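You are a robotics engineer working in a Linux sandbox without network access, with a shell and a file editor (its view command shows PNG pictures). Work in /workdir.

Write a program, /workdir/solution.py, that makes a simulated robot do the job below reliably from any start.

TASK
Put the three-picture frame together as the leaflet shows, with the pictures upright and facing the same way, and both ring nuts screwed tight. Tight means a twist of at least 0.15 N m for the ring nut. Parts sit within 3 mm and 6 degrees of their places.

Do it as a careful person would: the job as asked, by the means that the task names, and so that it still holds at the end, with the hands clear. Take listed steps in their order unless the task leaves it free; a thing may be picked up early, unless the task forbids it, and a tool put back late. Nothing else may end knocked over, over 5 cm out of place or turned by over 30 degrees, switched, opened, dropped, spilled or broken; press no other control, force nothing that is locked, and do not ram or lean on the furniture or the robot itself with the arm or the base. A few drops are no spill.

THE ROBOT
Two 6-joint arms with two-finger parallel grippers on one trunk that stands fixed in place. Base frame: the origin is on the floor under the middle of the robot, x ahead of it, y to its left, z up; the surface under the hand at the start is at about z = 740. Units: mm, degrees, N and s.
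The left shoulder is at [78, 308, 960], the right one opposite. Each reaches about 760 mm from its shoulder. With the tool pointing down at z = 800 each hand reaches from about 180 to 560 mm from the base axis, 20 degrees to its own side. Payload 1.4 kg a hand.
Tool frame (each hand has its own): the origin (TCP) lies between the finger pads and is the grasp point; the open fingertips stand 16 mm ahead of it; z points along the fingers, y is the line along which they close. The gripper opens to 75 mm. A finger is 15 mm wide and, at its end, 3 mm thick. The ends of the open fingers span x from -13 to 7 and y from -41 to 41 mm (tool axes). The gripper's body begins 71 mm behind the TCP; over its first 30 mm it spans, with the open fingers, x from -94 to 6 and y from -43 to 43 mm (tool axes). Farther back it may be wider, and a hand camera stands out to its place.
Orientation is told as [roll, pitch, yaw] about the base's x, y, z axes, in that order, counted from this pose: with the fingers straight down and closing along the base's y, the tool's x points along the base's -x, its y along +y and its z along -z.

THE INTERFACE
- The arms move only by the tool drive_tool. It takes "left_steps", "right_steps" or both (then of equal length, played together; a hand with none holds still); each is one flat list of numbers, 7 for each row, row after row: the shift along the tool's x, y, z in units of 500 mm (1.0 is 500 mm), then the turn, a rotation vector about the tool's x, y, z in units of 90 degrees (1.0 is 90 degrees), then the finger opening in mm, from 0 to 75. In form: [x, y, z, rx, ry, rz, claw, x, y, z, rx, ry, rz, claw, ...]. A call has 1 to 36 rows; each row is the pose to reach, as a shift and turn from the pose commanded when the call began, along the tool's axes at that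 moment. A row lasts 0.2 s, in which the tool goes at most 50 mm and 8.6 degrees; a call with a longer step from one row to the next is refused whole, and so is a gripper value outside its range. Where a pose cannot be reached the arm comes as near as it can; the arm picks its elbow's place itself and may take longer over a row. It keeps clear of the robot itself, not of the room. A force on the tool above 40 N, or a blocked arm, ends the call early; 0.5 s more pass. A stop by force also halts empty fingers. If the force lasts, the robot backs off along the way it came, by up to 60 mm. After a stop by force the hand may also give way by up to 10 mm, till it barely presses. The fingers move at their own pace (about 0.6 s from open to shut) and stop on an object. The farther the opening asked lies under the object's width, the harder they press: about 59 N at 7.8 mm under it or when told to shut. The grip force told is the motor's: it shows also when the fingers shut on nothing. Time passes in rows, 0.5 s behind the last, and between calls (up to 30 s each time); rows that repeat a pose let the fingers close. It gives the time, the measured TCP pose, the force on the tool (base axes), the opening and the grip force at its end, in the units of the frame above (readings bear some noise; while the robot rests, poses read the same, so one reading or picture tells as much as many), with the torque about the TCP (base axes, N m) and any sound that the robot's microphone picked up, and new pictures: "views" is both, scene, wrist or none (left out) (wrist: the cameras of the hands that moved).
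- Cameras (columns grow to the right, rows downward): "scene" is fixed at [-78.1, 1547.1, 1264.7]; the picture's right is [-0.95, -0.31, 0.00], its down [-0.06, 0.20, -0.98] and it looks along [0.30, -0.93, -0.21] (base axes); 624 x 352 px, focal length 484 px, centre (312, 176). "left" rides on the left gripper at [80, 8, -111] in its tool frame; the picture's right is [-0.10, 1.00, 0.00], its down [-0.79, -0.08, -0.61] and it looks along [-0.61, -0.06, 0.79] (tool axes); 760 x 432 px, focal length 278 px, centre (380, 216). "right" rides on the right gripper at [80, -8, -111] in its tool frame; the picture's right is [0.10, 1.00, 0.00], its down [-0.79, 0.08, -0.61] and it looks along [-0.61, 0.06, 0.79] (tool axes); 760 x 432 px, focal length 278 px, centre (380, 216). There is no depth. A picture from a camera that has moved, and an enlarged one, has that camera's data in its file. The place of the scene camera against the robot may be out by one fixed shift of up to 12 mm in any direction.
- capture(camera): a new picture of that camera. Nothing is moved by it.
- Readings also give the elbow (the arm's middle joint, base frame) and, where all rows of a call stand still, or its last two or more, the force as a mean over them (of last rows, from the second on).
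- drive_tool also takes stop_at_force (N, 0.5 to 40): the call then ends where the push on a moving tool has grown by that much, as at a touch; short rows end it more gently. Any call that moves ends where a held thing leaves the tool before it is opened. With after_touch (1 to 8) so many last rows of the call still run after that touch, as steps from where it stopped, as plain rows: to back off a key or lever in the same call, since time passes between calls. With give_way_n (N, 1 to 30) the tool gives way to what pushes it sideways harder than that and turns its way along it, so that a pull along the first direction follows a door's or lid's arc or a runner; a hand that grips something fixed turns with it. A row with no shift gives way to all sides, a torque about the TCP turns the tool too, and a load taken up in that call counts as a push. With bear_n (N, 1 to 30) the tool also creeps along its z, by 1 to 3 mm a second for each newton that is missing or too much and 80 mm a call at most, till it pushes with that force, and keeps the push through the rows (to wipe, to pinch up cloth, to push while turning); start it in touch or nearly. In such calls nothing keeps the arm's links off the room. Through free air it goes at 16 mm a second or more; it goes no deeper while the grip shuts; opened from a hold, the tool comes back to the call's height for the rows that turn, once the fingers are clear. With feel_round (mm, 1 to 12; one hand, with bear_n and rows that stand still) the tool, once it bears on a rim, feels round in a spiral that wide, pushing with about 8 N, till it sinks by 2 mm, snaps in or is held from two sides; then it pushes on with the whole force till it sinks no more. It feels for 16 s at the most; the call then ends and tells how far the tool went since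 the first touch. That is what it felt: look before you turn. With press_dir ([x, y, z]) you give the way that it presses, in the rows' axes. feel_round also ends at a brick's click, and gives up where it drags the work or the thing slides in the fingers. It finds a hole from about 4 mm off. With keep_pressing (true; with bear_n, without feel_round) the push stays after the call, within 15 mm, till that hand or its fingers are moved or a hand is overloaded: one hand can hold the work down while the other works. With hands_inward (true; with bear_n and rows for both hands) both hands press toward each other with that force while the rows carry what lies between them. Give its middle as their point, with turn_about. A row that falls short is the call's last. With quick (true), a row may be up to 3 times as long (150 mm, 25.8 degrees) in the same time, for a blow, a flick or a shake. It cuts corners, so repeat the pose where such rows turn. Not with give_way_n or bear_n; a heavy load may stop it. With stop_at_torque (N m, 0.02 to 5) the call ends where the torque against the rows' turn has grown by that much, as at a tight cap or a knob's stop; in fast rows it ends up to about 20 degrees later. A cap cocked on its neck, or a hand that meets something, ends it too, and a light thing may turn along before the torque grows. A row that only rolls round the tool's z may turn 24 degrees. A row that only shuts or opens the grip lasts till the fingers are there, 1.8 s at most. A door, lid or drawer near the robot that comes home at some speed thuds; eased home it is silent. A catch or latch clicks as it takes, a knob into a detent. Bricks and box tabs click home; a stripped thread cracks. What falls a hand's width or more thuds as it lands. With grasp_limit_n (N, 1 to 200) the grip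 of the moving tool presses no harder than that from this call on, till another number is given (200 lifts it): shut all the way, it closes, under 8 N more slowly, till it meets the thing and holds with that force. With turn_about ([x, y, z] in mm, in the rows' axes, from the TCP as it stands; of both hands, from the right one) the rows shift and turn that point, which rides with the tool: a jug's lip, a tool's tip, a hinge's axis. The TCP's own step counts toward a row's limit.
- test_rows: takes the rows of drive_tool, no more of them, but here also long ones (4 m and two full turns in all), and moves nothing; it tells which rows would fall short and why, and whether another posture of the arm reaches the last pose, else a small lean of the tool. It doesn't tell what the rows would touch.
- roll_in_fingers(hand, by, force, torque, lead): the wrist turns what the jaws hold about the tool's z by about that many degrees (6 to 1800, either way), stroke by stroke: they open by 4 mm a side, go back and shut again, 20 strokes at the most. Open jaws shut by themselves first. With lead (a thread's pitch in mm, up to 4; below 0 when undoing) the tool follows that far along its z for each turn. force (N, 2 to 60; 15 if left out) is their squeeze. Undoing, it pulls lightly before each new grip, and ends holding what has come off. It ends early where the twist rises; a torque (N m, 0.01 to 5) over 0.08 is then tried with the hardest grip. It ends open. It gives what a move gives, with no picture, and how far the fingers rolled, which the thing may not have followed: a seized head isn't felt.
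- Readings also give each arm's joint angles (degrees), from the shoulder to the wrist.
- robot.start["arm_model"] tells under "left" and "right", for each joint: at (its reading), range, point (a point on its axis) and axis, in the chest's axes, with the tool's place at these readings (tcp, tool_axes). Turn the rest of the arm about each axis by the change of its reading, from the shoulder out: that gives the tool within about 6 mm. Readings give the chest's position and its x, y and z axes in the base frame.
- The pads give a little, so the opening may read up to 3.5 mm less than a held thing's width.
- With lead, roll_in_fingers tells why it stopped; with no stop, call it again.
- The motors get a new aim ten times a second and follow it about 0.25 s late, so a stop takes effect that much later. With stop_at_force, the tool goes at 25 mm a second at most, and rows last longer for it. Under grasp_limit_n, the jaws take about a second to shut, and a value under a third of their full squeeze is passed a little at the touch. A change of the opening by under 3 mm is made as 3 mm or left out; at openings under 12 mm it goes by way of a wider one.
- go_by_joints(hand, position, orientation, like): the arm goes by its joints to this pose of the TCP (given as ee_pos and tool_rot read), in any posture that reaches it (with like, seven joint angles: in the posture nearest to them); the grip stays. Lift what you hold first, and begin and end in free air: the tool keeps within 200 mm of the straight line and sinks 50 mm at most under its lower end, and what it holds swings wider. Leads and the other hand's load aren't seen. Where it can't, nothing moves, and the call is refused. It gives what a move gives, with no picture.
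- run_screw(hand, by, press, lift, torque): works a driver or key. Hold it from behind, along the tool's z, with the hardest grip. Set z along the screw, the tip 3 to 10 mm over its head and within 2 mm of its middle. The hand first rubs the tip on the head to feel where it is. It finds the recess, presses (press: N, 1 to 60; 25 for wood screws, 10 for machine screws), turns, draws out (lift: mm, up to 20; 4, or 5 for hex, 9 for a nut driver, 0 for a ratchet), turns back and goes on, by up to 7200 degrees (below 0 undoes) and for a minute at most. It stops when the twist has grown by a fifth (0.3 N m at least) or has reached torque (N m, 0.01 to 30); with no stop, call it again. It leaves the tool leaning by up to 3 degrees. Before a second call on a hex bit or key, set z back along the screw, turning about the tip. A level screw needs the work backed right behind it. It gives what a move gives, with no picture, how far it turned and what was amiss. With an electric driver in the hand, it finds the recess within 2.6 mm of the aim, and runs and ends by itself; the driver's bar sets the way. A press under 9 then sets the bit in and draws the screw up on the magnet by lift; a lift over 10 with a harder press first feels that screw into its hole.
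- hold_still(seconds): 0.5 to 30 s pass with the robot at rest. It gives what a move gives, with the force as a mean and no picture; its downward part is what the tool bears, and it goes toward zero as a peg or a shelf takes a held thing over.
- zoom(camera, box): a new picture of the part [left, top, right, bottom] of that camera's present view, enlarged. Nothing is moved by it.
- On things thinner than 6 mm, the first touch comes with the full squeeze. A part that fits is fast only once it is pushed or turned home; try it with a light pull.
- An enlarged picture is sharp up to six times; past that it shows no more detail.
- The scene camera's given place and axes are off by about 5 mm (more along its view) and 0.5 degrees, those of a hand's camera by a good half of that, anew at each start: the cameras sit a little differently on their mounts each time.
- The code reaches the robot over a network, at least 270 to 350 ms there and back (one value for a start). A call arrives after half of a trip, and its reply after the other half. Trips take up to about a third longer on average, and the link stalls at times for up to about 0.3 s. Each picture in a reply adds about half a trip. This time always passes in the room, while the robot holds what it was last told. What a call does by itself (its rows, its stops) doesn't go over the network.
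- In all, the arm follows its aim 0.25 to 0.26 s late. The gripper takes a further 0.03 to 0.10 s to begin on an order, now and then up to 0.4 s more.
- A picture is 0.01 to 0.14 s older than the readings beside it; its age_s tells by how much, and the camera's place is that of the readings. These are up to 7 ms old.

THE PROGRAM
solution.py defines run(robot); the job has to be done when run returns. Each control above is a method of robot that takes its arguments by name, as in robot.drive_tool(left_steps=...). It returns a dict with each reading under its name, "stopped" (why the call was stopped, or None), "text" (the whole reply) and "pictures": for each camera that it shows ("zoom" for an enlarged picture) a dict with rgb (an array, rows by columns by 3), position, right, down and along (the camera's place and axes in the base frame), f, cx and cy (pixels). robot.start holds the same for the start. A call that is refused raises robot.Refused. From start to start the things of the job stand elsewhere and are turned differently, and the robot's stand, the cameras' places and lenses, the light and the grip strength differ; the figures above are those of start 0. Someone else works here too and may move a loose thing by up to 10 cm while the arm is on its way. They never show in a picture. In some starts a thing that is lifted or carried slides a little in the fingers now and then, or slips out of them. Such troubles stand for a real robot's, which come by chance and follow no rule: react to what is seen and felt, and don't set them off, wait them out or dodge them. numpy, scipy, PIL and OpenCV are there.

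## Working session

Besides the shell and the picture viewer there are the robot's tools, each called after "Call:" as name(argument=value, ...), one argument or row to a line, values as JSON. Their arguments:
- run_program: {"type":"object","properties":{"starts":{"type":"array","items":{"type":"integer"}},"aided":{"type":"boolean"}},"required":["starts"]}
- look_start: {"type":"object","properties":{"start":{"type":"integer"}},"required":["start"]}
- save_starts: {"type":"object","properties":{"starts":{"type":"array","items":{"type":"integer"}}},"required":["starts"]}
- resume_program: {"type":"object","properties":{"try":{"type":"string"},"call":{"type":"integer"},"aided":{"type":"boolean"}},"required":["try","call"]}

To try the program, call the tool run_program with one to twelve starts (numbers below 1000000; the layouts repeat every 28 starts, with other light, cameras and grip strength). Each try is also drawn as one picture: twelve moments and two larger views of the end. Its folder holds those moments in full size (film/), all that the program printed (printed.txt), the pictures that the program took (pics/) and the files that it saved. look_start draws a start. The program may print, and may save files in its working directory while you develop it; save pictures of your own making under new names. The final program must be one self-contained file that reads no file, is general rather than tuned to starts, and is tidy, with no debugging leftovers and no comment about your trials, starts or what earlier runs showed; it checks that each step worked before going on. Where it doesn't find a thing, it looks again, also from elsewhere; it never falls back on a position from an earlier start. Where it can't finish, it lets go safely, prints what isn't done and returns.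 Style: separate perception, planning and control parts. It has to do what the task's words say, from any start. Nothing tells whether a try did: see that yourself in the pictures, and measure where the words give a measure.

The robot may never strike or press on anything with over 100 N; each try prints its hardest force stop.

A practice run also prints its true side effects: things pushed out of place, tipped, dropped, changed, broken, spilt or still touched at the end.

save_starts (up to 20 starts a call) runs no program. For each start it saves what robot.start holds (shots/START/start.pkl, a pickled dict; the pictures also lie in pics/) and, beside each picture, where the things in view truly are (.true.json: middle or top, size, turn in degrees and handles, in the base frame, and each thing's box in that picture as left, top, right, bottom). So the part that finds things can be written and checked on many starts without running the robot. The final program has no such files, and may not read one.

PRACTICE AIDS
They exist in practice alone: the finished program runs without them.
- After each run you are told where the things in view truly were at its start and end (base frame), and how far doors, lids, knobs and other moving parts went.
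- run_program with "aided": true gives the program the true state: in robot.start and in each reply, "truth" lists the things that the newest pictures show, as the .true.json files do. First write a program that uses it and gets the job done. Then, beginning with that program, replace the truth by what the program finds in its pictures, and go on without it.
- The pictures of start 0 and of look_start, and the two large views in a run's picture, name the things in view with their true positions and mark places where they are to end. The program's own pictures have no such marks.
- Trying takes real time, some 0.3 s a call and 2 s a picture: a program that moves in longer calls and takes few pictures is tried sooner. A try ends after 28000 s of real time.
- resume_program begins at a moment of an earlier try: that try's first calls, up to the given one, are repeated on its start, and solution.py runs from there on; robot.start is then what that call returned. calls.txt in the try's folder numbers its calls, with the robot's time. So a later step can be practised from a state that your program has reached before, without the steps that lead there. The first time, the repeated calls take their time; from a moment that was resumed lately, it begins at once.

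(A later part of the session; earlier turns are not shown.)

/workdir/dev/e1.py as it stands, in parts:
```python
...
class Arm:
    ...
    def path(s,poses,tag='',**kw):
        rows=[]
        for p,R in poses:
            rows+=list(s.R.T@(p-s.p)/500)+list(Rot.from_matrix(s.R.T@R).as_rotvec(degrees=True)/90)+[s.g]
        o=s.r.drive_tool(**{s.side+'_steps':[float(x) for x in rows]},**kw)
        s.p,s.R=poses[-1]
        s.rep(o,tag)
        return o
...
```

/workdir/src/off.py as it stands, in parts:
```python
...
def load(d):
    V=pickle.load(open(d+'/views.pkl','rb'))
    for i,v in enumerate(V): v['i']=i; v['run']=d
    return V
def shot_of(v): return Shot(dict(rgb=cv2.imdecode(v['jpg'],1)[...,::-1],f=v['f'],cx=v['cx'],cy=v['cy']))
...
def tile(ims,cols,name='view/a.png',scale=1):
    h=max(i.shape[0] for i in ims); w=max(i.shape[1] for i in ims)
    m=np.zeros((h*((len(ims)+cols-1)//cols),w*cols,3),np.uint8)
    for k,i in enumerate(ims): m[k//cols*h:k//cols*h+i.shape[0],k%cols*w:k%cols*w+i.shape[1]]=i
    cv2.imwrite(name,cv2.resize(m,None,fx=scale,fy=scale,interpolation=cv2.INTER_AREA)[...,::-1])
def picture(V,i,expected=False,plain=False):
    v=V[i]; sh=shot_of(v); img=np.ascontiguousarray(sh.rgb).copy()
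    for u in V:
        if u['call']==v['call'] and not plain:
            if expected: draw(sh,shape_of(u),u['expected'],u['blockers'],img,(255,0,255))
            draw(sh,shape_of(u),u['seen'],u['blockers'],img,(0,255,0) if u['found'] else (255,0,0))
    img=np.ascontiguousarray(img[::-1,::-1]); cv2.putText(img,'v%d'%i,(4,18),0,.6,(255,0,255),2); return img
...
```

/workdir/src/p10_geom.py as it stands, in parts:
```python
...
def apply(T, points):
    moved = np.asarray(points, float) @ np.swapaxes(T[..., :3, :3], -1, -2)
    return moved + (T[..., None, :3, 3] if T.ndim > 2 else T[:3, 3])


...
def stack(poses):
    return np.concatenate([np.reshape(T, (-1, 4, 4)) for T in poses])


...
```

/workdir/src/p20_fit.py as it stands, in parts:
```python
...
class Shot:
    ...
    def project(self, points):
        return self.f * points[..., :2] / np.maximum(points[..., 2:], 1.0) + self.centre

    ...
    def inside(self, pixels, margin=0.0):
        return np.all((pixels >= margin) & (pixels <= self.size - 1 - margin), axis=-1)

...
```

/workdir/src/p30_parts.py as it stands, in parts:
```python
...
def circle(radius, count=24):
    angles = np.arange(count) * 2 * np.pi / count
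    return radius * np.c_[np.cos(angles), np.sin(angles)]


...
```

Call:
run_program(
  starts=[4,13,11],
  aided=true,
)

```text
start 4: the program ran to its end; ended at 477 s after 244 calls; force stops 0; side effects: tf elephant is still touched; picture: runs/019_start4/film.png
truly, at the start (base frame, mm): grooved post middle [377.0, 236.0, 788.0], turned -94.0 degrees; grooved post middle [371.0, 146.0, 788.0], turned -94.0 degrees; grooved post middle [447.0, 231.0, 788.0], turned -94.0 degrees; grooved post middle [441.0, 141.0, 788.0], turned -94.0 degrees; small flower picture middle [471.0, -499.0, 780.0], turned -94.0 degrees; small elephant picture middle [371.0, -492.0, 780.0], turned -94.0 degrees; small fish picture middle [571.0, -505.0, 780.0], turned -94.0 degrees; head rail middle [478.0, -401.0, 753.0], turned -4.0 degrees; ring nut middle [589.0, 131.0, 751.0], turned -65.0 degrees; ring nut middle [572.0, 195.0, 751.0], turned -30.0 degrees; foot rail middle [515.0, -130.0, 815.0], turned -90.0 degrees; frame holder middle [515.0, -130.0, 753.0], turned -90.0 degrees; small picture tray middle [474.0, -463.0, 749.0], turned -94.0 degrees; frame post tray middle [473.0, 179.0, 748.0], turned -94.0 degrees
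truly, at the end (base frame, mm): grooved post middle [516.0, -8.0, 810.0], turned 90.0 degrees; grooved post middle [523.0, -168.0, 813.0], turned -90.0 degrees; grooved post middle [515.0, -89.0, 810.0], turned -90.0 degrees; grooved post middle [515.0, -251.0, 810.0], turned 90.0 degrees; small flower picture middle [471.0, -499.0, 780.0], turned -94.0 degrees; small elephant picture middle [520.0, -133.0, 902.0], turned -91.0 degrees; small fish picture middle [571.0, -505.0, 780.0], turned -94.0 degrees; head rail middle [475.0, -402.0, 753.0], turned -4.0 degrees; ring nut middle [589.0, 131.0, 751.0], turned -65.0 degrees; ring nut middle [572.0, 195.0, 751.0], turned -30.0 degrees; foot rail middle [515.0, -129.0, 815.0], turned -90.0 degrees; frame holder middle [515.0, -130.0, 753.0], turned -90.0 degrees; picture frame leaflet middle [832.0, -46.0, 873.0], turned -95.0 degrees; frame post tray middle [473.0, 179.0, 748.0], turned -94.0 degrees; small picture tray middle [474.0, -463.0, 749.0], turned -94.0 degrees
Traceback (most recent call last):
  File "solution.py", line 1540, in run
    for n, y in (('elephant', 0), ('flower', 81.1), ('fish', -81.1)): w.set_card(w.cards[n], y)
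                                                                      ~~~~~~~~~~^^^^^^^^^^^^^^^
  File "solution.py", line 1374, in set_card
    raise Trouble("the picture does not go into the grooves")
<run_path>.Trouble: the picture does not go into the grooves

start 13: the program ran to its end; ended at 85 s after 42 calls; force stops 0; side effects: tf tray a is still touched; picture: runs/019_start13/film.png
truly, at the start (base frame, mm): grooved post middle [349.0, 263.0, 788.0], turned -88.0 degrees; grooved post middle [352.0, 173.0, 788.0], turned -88.0 degrees; grooved post middle [419.0, 265.0, 788.0], turned -88.0 degrees; grooved post middle [422.0, 175.0, 788.0], turned -88.0 degrees; small flower picture middle [429.0, -426.0, 780.0], turned -90.0 degrees; small elephant picture middle [329.0, -426.0, 780.0], turned -90.0 degrees; small fish picture middle [529.0, -426.0, 780.0], turned -90.0 degrees; head rail middle [429.0, -328.0, 753.0], turned 0.0 degrees; ring nut middle [527.0, 153.0, 751.0], turned -43.0 degrees; ring nut middle [537.0, 216.0, 751.0], turned 41.0 degrees; foot rail middle [465.0, -80.0, 815.0], turned -90.0 degrees; frame holder middle [465.0, -80.0, 753.0], turned -90.0 degrees; small picture tray middle [429.0, -390.0, 749.0], turned -90.0 degrees; frame post tray middle [451.0, 216.0, 748.0], turned -88.0 degrees
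truly, at the end (base frame, mm): grooved post middle [349.0, 263.0, 788.0], turned -88.0 degrees; grooved post middle [352.0, 173.0, 788.0], turned -88.0 degrees; grooved post middle [419.0, 265.0, 788.0], turned -88.0 degrees; grooved post middle [422.0, 175.0, 788.0], turned -88.0 degrees; small flower picture middle [429.0, -426.0, 780.0], turned -90.0 degrees; small elephant picture middle [329.0, -426.0, 780.0], turned -90.0 degrees; small fish picture middle [529.0, -426.0, 780.0], turned -90.0 degrees; head rail middle [429.0, -328.0, 753.0], turned 0.0 degrees; ring nut middle [527.0, 153.0, 751.0], turned -43.0 degrees; ring nut middle [536.0, 224.0, 751.0], turned 49.0 degrees; frame post tray middle [451.0, 216.0, 748.0], turned -88.0 degrees; foot rail middle [465.0, -80.0, 815.0], turned -90.0 degrees; frame holder middle [465.0, -80.0, 753.0], turned -90.0 degrees; small picture tray middle [429.0, -390.0, 749.0], turned -90.0 degrees; picture frame leaflet middle [783.0, -86.0, 873.0], turned -76.0 degrees
Traceback (most recent call last):
  File "solution.py", line 1536, in run
    if foot.pose[1, 3] > -100: return nut_test(w)
                                      ~~~~~~~~^^^
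  File "solution.py", line 1504, in nut_test
    if tilt_of(nut.pose) > 45: w.stand_up(nut)
                               ~~~~~~~~~~^^^^^
  File "solution.py", line 1387, in stand_up
    move = self.fetch(nut, lying_nut_grips(), self.spots(tilted), self.spots([LYING]))
  File "solution.py", line 1250, in fetch
    self.take(move.hand, thing, move.grip)
    ~~~~~~~~~^^^^^^^^^^^^^^^^^^^^^^^^^^^^^
  File "solution.py", line 1207, in take
    raise Trouble(f"the {thing.kind.name} is not in the fingers")
<run_path>.Trouble: the ring nut is not in the fingers

start 11: the program ran to its end; ended at 78 s after 39 calls; force stops 0; side effects: tf nut2 is still touched; picture: runs/019_start11/film.png
truly, at the start (base frame, mm): grooved post middle [404.0, 319.0, 788.0], turned -89.0 degrees; grooved post middle [406.0, 229.0, 788.0], turned -89.0 degrees; grooved post middle [474.0, 321.0, 788.0], turned -89.0 degrees; grooved post middle [476.0, 231.0, 788.0], turned -89.0 degrees; small flower picture middle [479.0, -392.0, 780.0], turned -84.0 degrees; small elephant picture middle [380.0, -401.0, 780.0], turned -84.0 degrees; small fish picture middle [579.0, -382.0, 780.0], turned -84.0 degrees; head rail middle [470.0, -294.0, 753.0], turned 6.0 degrees; ring nut middle [653.0, 322.0, 752.0], turned 19.0 degrees; ring nut middle [576.0, 233.0, 763.0], turned -89.0 degrees; small picture tray middle [476.0, -356.0, 749.0], turned -84.0 degrees; frame post tray middle [505.0, 271.0, 748.0], turned -89.0 degrees
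truly, at the end (base frame, mm): grooved post middle [404.0, 319.0, 788.0], turned -89.0 degrees; grooved post middle [406.0, 229.0, 788.0], turned -89.0 degrees; grooved post middle [474.0, 321.0, 788.0], turned -89.0 degrees; grooved post middle [476.0, 231.0, 788.0], turned -89.0 degrees; small flower picture middle [479.0, -392.0, 780.0], turned -84.0 degrees; small elephant picture middle [380.0, -401.0, 780.0], turned -84.0 degrees; small fish picture middle [579.0, -382.0, 780.0], turned -84.0 degrees; head rail middle [470.0, -294.0, 753.0], turned 6.0 degrees; ring nut middle [653.0, 322.0, 752.0], turned 19.0 degrees; ring nut middle [577.0, 233.0, 763.0], turned -89.0 degrees; frame post tray middle [505.0, 271.0, 748.0], turned -89.0 degrees; foot rail middle [515.0, -30.0, 815.0], turned -90.0 degrees; frame holder middle [515.0, -30.0, 753.0], turned -90.0 degrees; picture frame leaflet middle [831.0, 7.0, 873.0], turned -101.0 degrees; small picture tray middle [476.0, -356.0, 749.0], turned -84.0 degrees
Traceback (most recent call last):
  File "solution.py", line 1536, in run
    if foot.pose[1, 3] > -100: return nut_test(w)
                                      ~~~~~~~~^^^
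  File "solution.py", line 1507, in nut_test
    w.fetch(nut, [turning_grip(a, lean) for a in (0, 90, 180, 270)], [foot.pose @ shift(0, ROD, 100) @ turn(2, a) for a in range(0, 360, 45)], w.spots([np.eye(4)]), hand)
    ~~~~~~~^^^^^^^^^^^^^^^^^^^^^^^^^^^^^^^^^^^^^^^^^^^^^^^^^^^^^^^^^^^^^^^^^^^^^^^^^^^^^^^^^^^^^^^^^^^^^^^^^^^^^^^^^^^^^^^^^^^^^^^^^^^^^^^^^^^^^^^^^^^^^^^^^^^^^^^^^^^^^^^
  File "solution.py", line 1250, in fetch
    self.take(move.hand, thing, move.grip)
    ~~~~~~~~~^^^^^^^^^^^^^^^^^^^^^^^^^^^^^
  File "solution.py", line 1207, in take
    raise Trouble(f"the {thing.kind.name} is not in the fingers")
<run_path>.Trouble: the ring nut is not in the fingers
```

```bash
cd /workdir && ./nt 019_start4 019_start13 019_start11 | cut -c1-135; grep -n 'head rail z' runs/019_start4/notes.txt | cut -c1-50; grep 'ring nut z' runs/019_start1[13]/notes.txt | cut -c18-170
```

```text
== 019_start4
move head rail 0.40 right lean 20 34.00 [514.58 -130.22 847.00] True
  near [1.12 0.78 3.48 0.12 -0.97 0.71]
take head rail right miss [-0.33 -0.66 -0.41 -0.05 -0.24 0.76] width 33.30
shown [-0.00 -0.94 0.35]
put down 5 [1.74 -0.41 -0.81]
move post 0.31 right lean 50 17.90 [514.50 -169.60 766.96] True
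  near [-3.23 1.29 -0.82 -0.17 -0.74 0.09]
take post right miss [0.88 -0.93 1.08 0.38 -0.18 -0.19] width 17.00
  hover [0.37 0.36 1.52] -> [0.44 0.70 1.38] [-0.09 0.32 0.10] q4 111
  PECK c74 [1.41 -0.05 3.08 -0.19 -0.53 0.02]
  seen [1.49 0.13 0.00 -0.20 -0.44 0.08]
POST -40.55 [1.75 0.27 -0.21 0.00 -0.38 0.11] ([516.0, -170.0, 810.0], -90.0, 0)
move post 1.62 left lean 20 17.90 [409.96 -59.70 739.89] False
  near [0.78 -0.98 -0.01 0.57 0.09 0.61]
take post left miss [1.20 -0.20 1.21 0.17 0.70 0.25] width 17.30
put down 5 [0.34 -0.49 -0.09]
move post 1.16 right lean 0 20.00 [514.81 -251.38 766.88] True
  near [0.16 -0.04 0.15 -0.01 0.20 -0.45]
take post right miss [-1.42 -0.22 -0.96 0.01 -0.13 -0.37] width 19.00
  hover [-1.62 1.11 0.02] -> [-0.60 1.99 0.53] [0.25 0.46 -0.49] q4 59
  hover [0.12 -0.46 0.80] -> [-0.52 -0.34 0.74] [-0.14 0.33 -0.34] q4 59
  PECK c114 [-0.58 0.79 0.84 0.11 0.19 -0.06]
  seen [-0.28 2.03 -3.98 0.28 0.27 0.02]
POST -121.60 [-0.29 2.65 -4.63 0.17 0.21 -0.12] ([515.0, -251.0, 810.0], 90.0, 0)
move post 0.51 left lean 20 17.90 [410.09 -59.48 740.03] False
  near [0.41 0.48 1.00 0.31 0.29 0.27]
take post left miss [1.52 0.12 0.83 0.28 0.33 0.21] width 17.30
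put down 5 [0.76 -0.58 -1.15]
move post 0.06 right lean 30 17.90 [515.08 -89.00 767.01] True
  near [-2.47 1.10 -1.45 -0.15 -0.20 -0.00]
take post right miss [-0.19 0.04 0.41 -0.08 -0.24 0.02] width 17.00
  hover [-0.65 -0.09 -0.03] -> [-0.75 -0.11 -0.00] [0.07 -0.47 -0.38] q4 69
  PECK c151 [1.22 0.13 1.31 0.04 -0.33 0.03]
  seen [1.17 0.27 -0.72 -0.03 0.12 0.05]
POST 40.55 [-0.05 0.13 -1.15 -0.04 1.27 0.32] ([515.0, -89.0, 810.0], -90.0, 0)
move post 2.03 left lean 20 17.90 [409.88 -59.38 740.06] False
  near [-1.60 -0.43 -0.20 0.55 -0.09 0.42]
take post left miss [0.38 0.41 -0.19 0.45 -0.13 0.11] width 17.30
put down 5 [-0.54 1.55 -0.95]
move post 1.50 left lean 50 20.00 [514.88 -7.78 767.04] True
  near [-0.28 0.78 -0.02 -0.34 -0.25 0.14]
take post left miss [0.34 1.13 0.79 -0.28 -0.05 0.30] width 19.00
ROUTE short 3.76
  hover [-1.56 0.65 1.57] -> [-1.62 0.46 2.12] [-0.55 0.11 0.46] q4 48
  hover [2.86 -0.25 4.03] -> [2.92 0.02 3.56] [-0.41 -0.42 0.28] q4 50
  hover [0.94 -0.38 -0.29] -> [0.91 0.13 0.31] [-0.52 -0.14 -0.12] q4 47
  PECK c193 [-0.78 1.42 2.19 0.38 -0.01 -0.24]
  seen [-0.26 0.98 0.09 0.26 0.07 -0.10]
POST 121.60 [-0.41 0.95 -0.35 -0.90 -0.01 0.09] ([516.0, -8.0, 810.0], 90.0, 0)
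CHECKPOINT posts call 197
move picture 0.21 right lean 30 70.00 [514.78 -129.05 808.97] True
  near [0.08 0.23 0.49 -0.09 0.22 -0.62]
take picture right miss [0.20 -0.13 -0.20 -0.19 -0.20 0.43] width 69.00
  hover [-0.61 0.13 1.14] -> [-0.09 -0.31 0.52] [-0.00 0.11 -0.42] q4 79
  PECK c214 [14.48 9.14 15.32 0.88 -3.56 0.81]
  grooves [-3.53 6.66 0.37] [15.00 1.46 9.77] [-2.93 11.79] [0.75 -0.59]
  hover [0.46 0.92 -2.05] -> [-0.67 1.16 -3.02] [-0.13 -0.84 0.14] q4 79
  PECK c221 [6.38 5.73 7.59 0.45 -1.74 0.26]
  grooves [4.02 7.62 -9.00] [-4.81 -4.18 1.26] [0.00 0.00] [-1.00 5.74]
  hover [-0.70 -0.81 -0.35] -> [-0.30 -0.78 0.35] [0.28 -0.57 -0.02] q4 78
  PECK c228 [2.64 3.13 6.55 0.54 -1.00 -0.15]
  grooves [1.09 4.44 -9.84] [-3.62 -5.42 0.42] [0.00 0.00] [0.33 3.34]
  hover [0.31 0.17 -1.24] -> [0.75 0.19 -0.72] [0.23 -0.38 -0.16] q4 77
  PECK c235 [7.38 4.36 6.26 1.07 -1.72 -0.14]
  grooves [5.72 5.61 -10.38] [-1.65 -5.57 0.77] [0.00 0.00] [-0.61 5.19]
  hover [0.29 0.11 3.68] -> [0.36 0.13 3.62] [0.44 0.24 -0.28] q4 78
  PECK c242 [4.34 4.28 6.80 0.87 -1.13 -0.20]
  grooves [2.62 5.52 -9.84] [-2.39 -4.73 0.87] [0.00 0.00] [0.04 3.59]
  v92 r post z2.2 sup 0.78 32 LOST [1.33 -0.27   v94 r post z2.3 sup 0.41 16 LOST [-0.17 -0.0   v98 r post z2.2 sup 0.54 32 LOST [-1.77
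== 019_start13
move ring nut 1.28 left lean 137 25.80 [360.05 -9.68 751.89] False
  near [-0.50 4.27 1.54 0.36 0.26 0.42]
  near [1.97 -3.00 -0.04 0.25 0.26 -0.04]
take ring nut left miss [-1.30 -0.05 -3.43 -0.05 -0.25 -0.18] width 0.00

== 019_start11
swing left 15 50.00 -95.00
move ring nut 0.63 left lean 15 25.80 [514.65 111.12 876.99] True
  near [-1.12 -2.05 0.76 0.20 -0.02 -0.13]
take ring nut left miss [-0.20 -0.63 -1.50 0.19 -0.11 -0.34] width 21.60

10:  v8 r head rail z1.0 sup 0.83 28  [-3.98 0.17 
11:  v9 r head rail z1.0 sup 0.81 26  [-0.49 2.26 
14:  v10 r head rail z1.0 sup 0.89 12  [0.24 -0.30
16:  v11 l head rail z1.0 sup 0.97 50  [-2.88 -1.4
17:  v12 l head rail z6.0 sup 0.77 33  [0.35 -0.62
18:  v13 l head rail z1.0 sup 0.96 45  [0.98 0.56 
19:  v14 l head rail z6.0 sup 0.89 38  [0.12 0.45 
20:  v15 l head rail z1.0 sup 0.91 40  [0.25 1.45 
21:  v16 l head rail z4.9 sup 0.83 36  [0.86 -0.65
22:  v17 r head rail z1.0 sup 0.84 12  [0.19 0.20 
notes.txt:  v8 l ring nut z3.9 sup 0.88 38  [-6.82 -4.51 -13.10 -0.16 0.24 0.33] sd [3.50 3.60 3.10 4.00 4.00 4.00] 0.6s
notes.txt:  v9 l ring nut z4.0 sup 0.90 57  [-0.22 -1.11 1.27 -0.15 -0.04 -0.25] sd [0.90 1.00 1.00 0.60 0.40 0.80] 0.3s
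notes.txt:  v8 l ring nut z4.4 sup 0.86 31  [5.08 -0.93 6.12 0.21 0.40 0.24] sd [3.70 3.80 4.10 4.00 4.00 4.00] 0.6s
notes.txt:  v9 l ring nut z4.9 sup 0.87 40  [-0.28 -0.51 -1.05 -1.15 -0.53 0.15] sd [0.70 0.80 1.20 1.60 0.70 1.00] 0.2s
notes.txt:  v10 l ring nut z5.0 sup 0.88 35  [-0.84 -0.00 0.01 -0.18 -0.07 -0.19] sd [0.60 0.60 0.70 1.00 0.30 0.70] 0.0s
```

```bash
cd /workdir && python3 src/off.py -p runs/019_start4 11 12 14 16 && cp view/a.png view/b.png && grep -A3 'PECK c2[0-9][0-9]' runs/019_start4/notes.txt | grep 'picture z' | cut -c1-20 | paste -sd' ' && python3 src/off.py runs/019_start4 89 92 100 107
```

```text
  v90 r picture z2.0   v96 r picture z2.3   v102 r picture z2.   v108 r picture z2.   v114 r picture z2.
```

View /workdir/view/b.png

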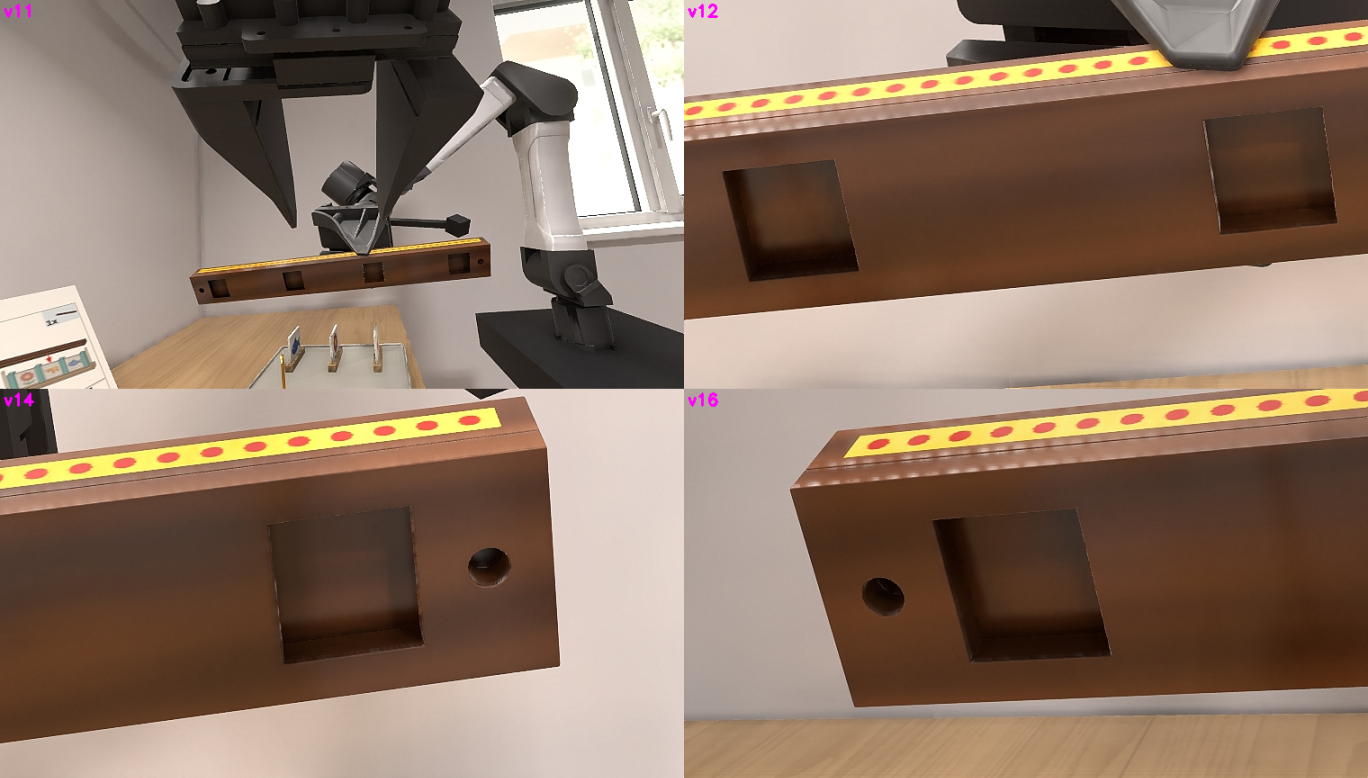

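View /workdir/view/a.png

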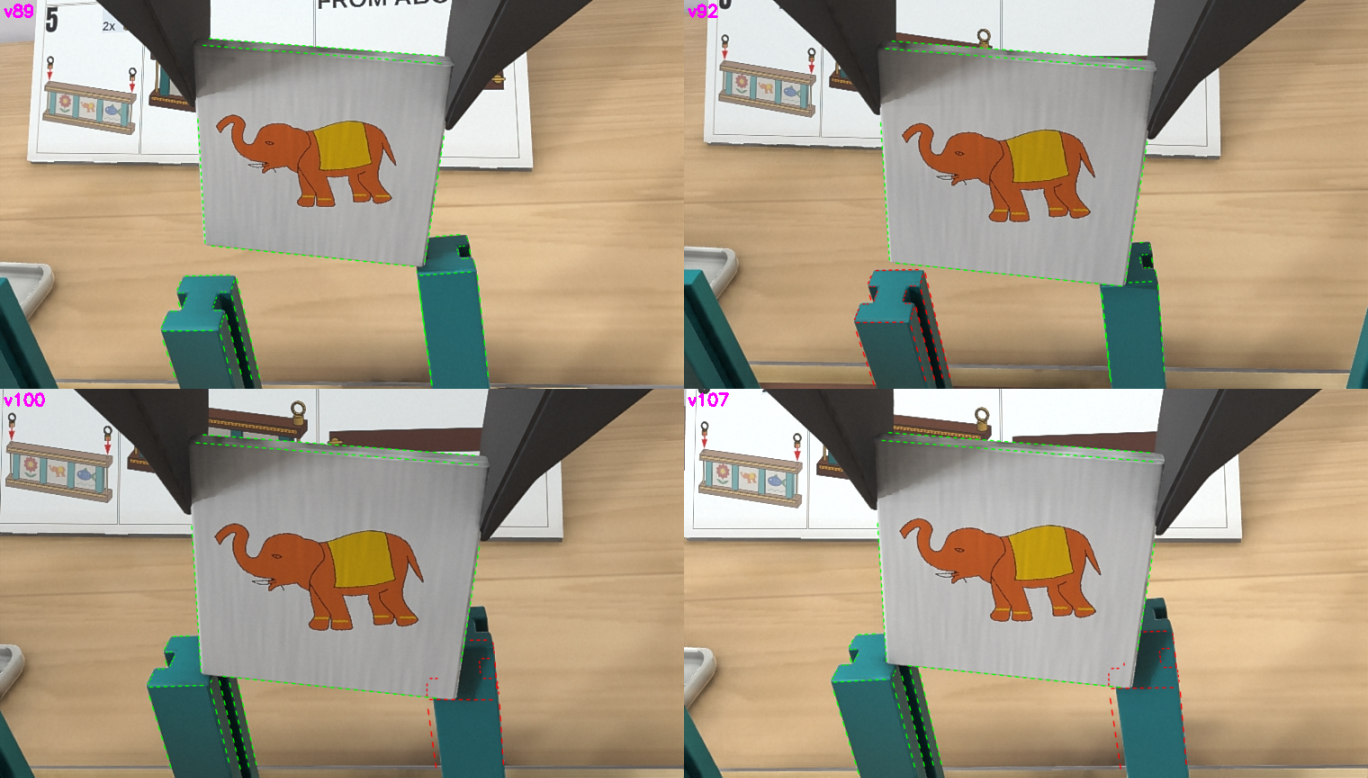

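```bash
cd /workdir && cat > dev/t2.py <<'E'
import sys; sys.path.insert(0,'/workdir/src'); sys.argv=['x']
from off import *
V=load('runs/019_start4')
ims=[]
for i,y in ((12,40.55),(12,-40.55),(14,121.6),(16,-121.6)):
    v=V[i]; sh=shot_of(v); S=v['seen']
    for yy in ((y,) if i==12 else (y,-y)):
        X,Y=np.meshgrid(np.arange(-20,20,.1),yy+np.arange(-32,32,.1),indexing='ij')
        px=sh.project(apply(S,np.stack([X,Y,0*X],-1))).astype(np.float32)
        if not sh.inside(px[200,320]): continue
        im=cv2.remap(sh.rgb,px[...,0],px[...,1],cv2.INTER_CUBIC); im=np.clip(im*1.8,0,255).astype(np.uint8)
        for a in (-17,-11,-10,10,11,17): cv2.line(im,(0,int(200+a*10)),(640,int(200+a*10)),(0,255,0),1) if abs(a)==17 else [cv2.line(im,(x,int(200+a*10)),(x+12,int(200+a*10)),(0,255,255),1) for x in (260,370)]
        for a in (-10,-9,9,10): [cv2.line(im,(int(320+a*10),x),(int(320+a*10),x+12),(0,255,255),1) for x in (140,250)]
        for s in (-1,1): cv2.circle(im,(int(320+s*195),200),30,(0,255,255),1)
        ims.append(im)
tile(ims,2,'view/b.png')
E
python3 dev/t2.py; python3 - <<'E'
import sys; sys.path.insert(0,'/workdir/src'); sys.argv=['x']
from off import *
A=load('/workdir/runs/019_start13'); B=load('/workdir/runs/019_start11')
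tile([picture(A,8),picture(A,9),picture(B,8),picture(B,10)],2,'/workdir/view/a.png',0.9)
E
```

```text
Traceback (most recent call last):
  File "<stdin>", line 4, in <module>
  File "/workdir/src/off.py", line 23, in picture
    v=V[i]; sh=shot_of(v); img=np.ascontiguousarray(sh.rgb).copy()
      ~^^^
IndexError: list index out of range
```

View /workdir/view/b.png

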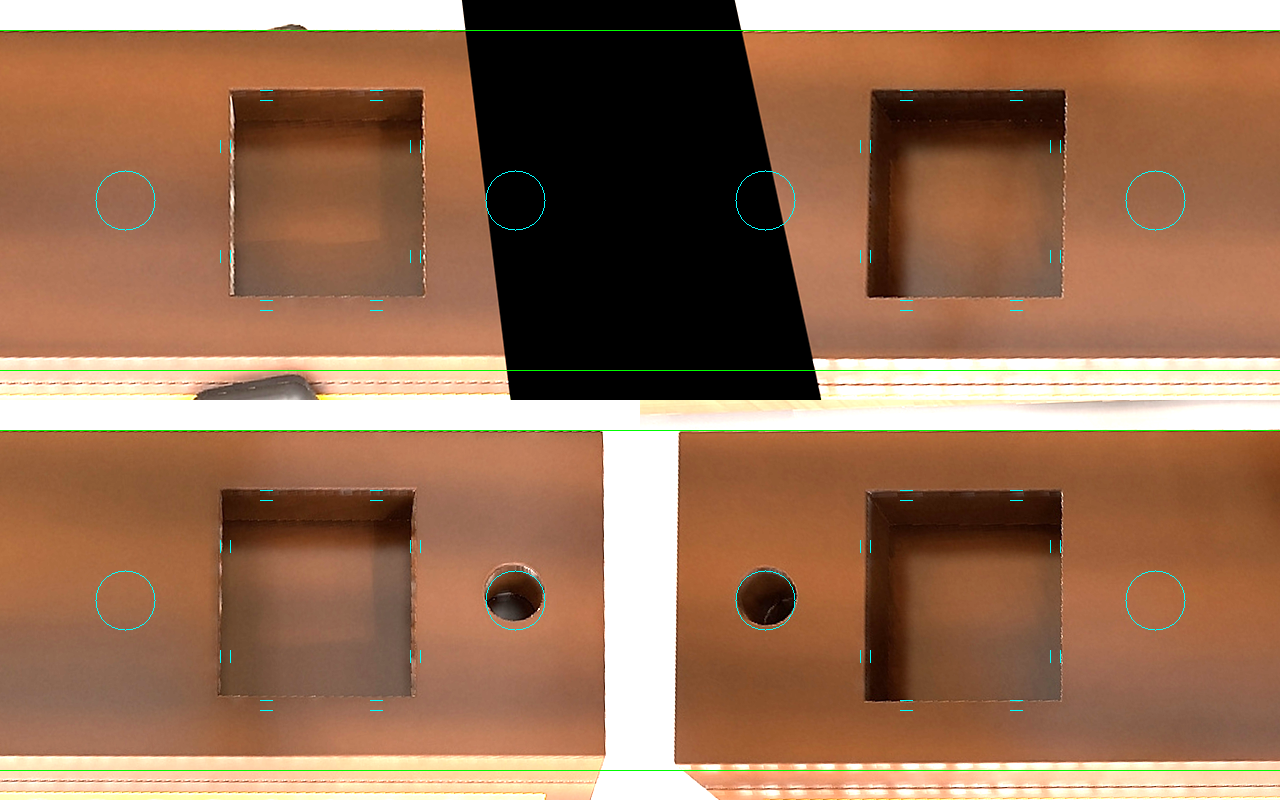

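View /workdir/view/a.png

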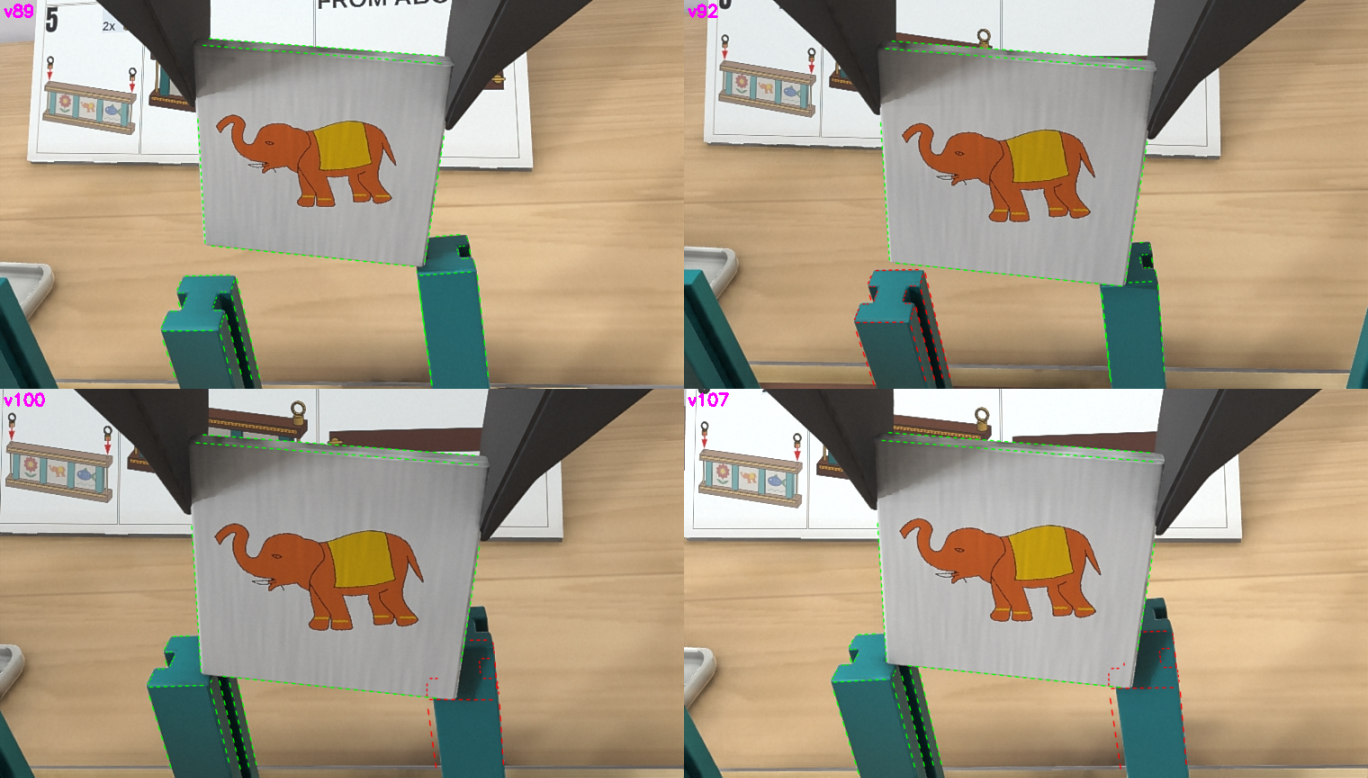

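```bash
cd /workdir && python3 - <<'E'
import sys; sys.path.insert(0,'/workdir/src'); sys.argv=['x']
from off import *
A=load('/workdir/runs/019_start13'); B=load('/workdir/runs/019_start11')
tile([picture(A,8),picture(A,10),picture(B,8),picture(B,9)],2,'/workdir/view/a.png',0.9)
E
```

```text
(no output)
```

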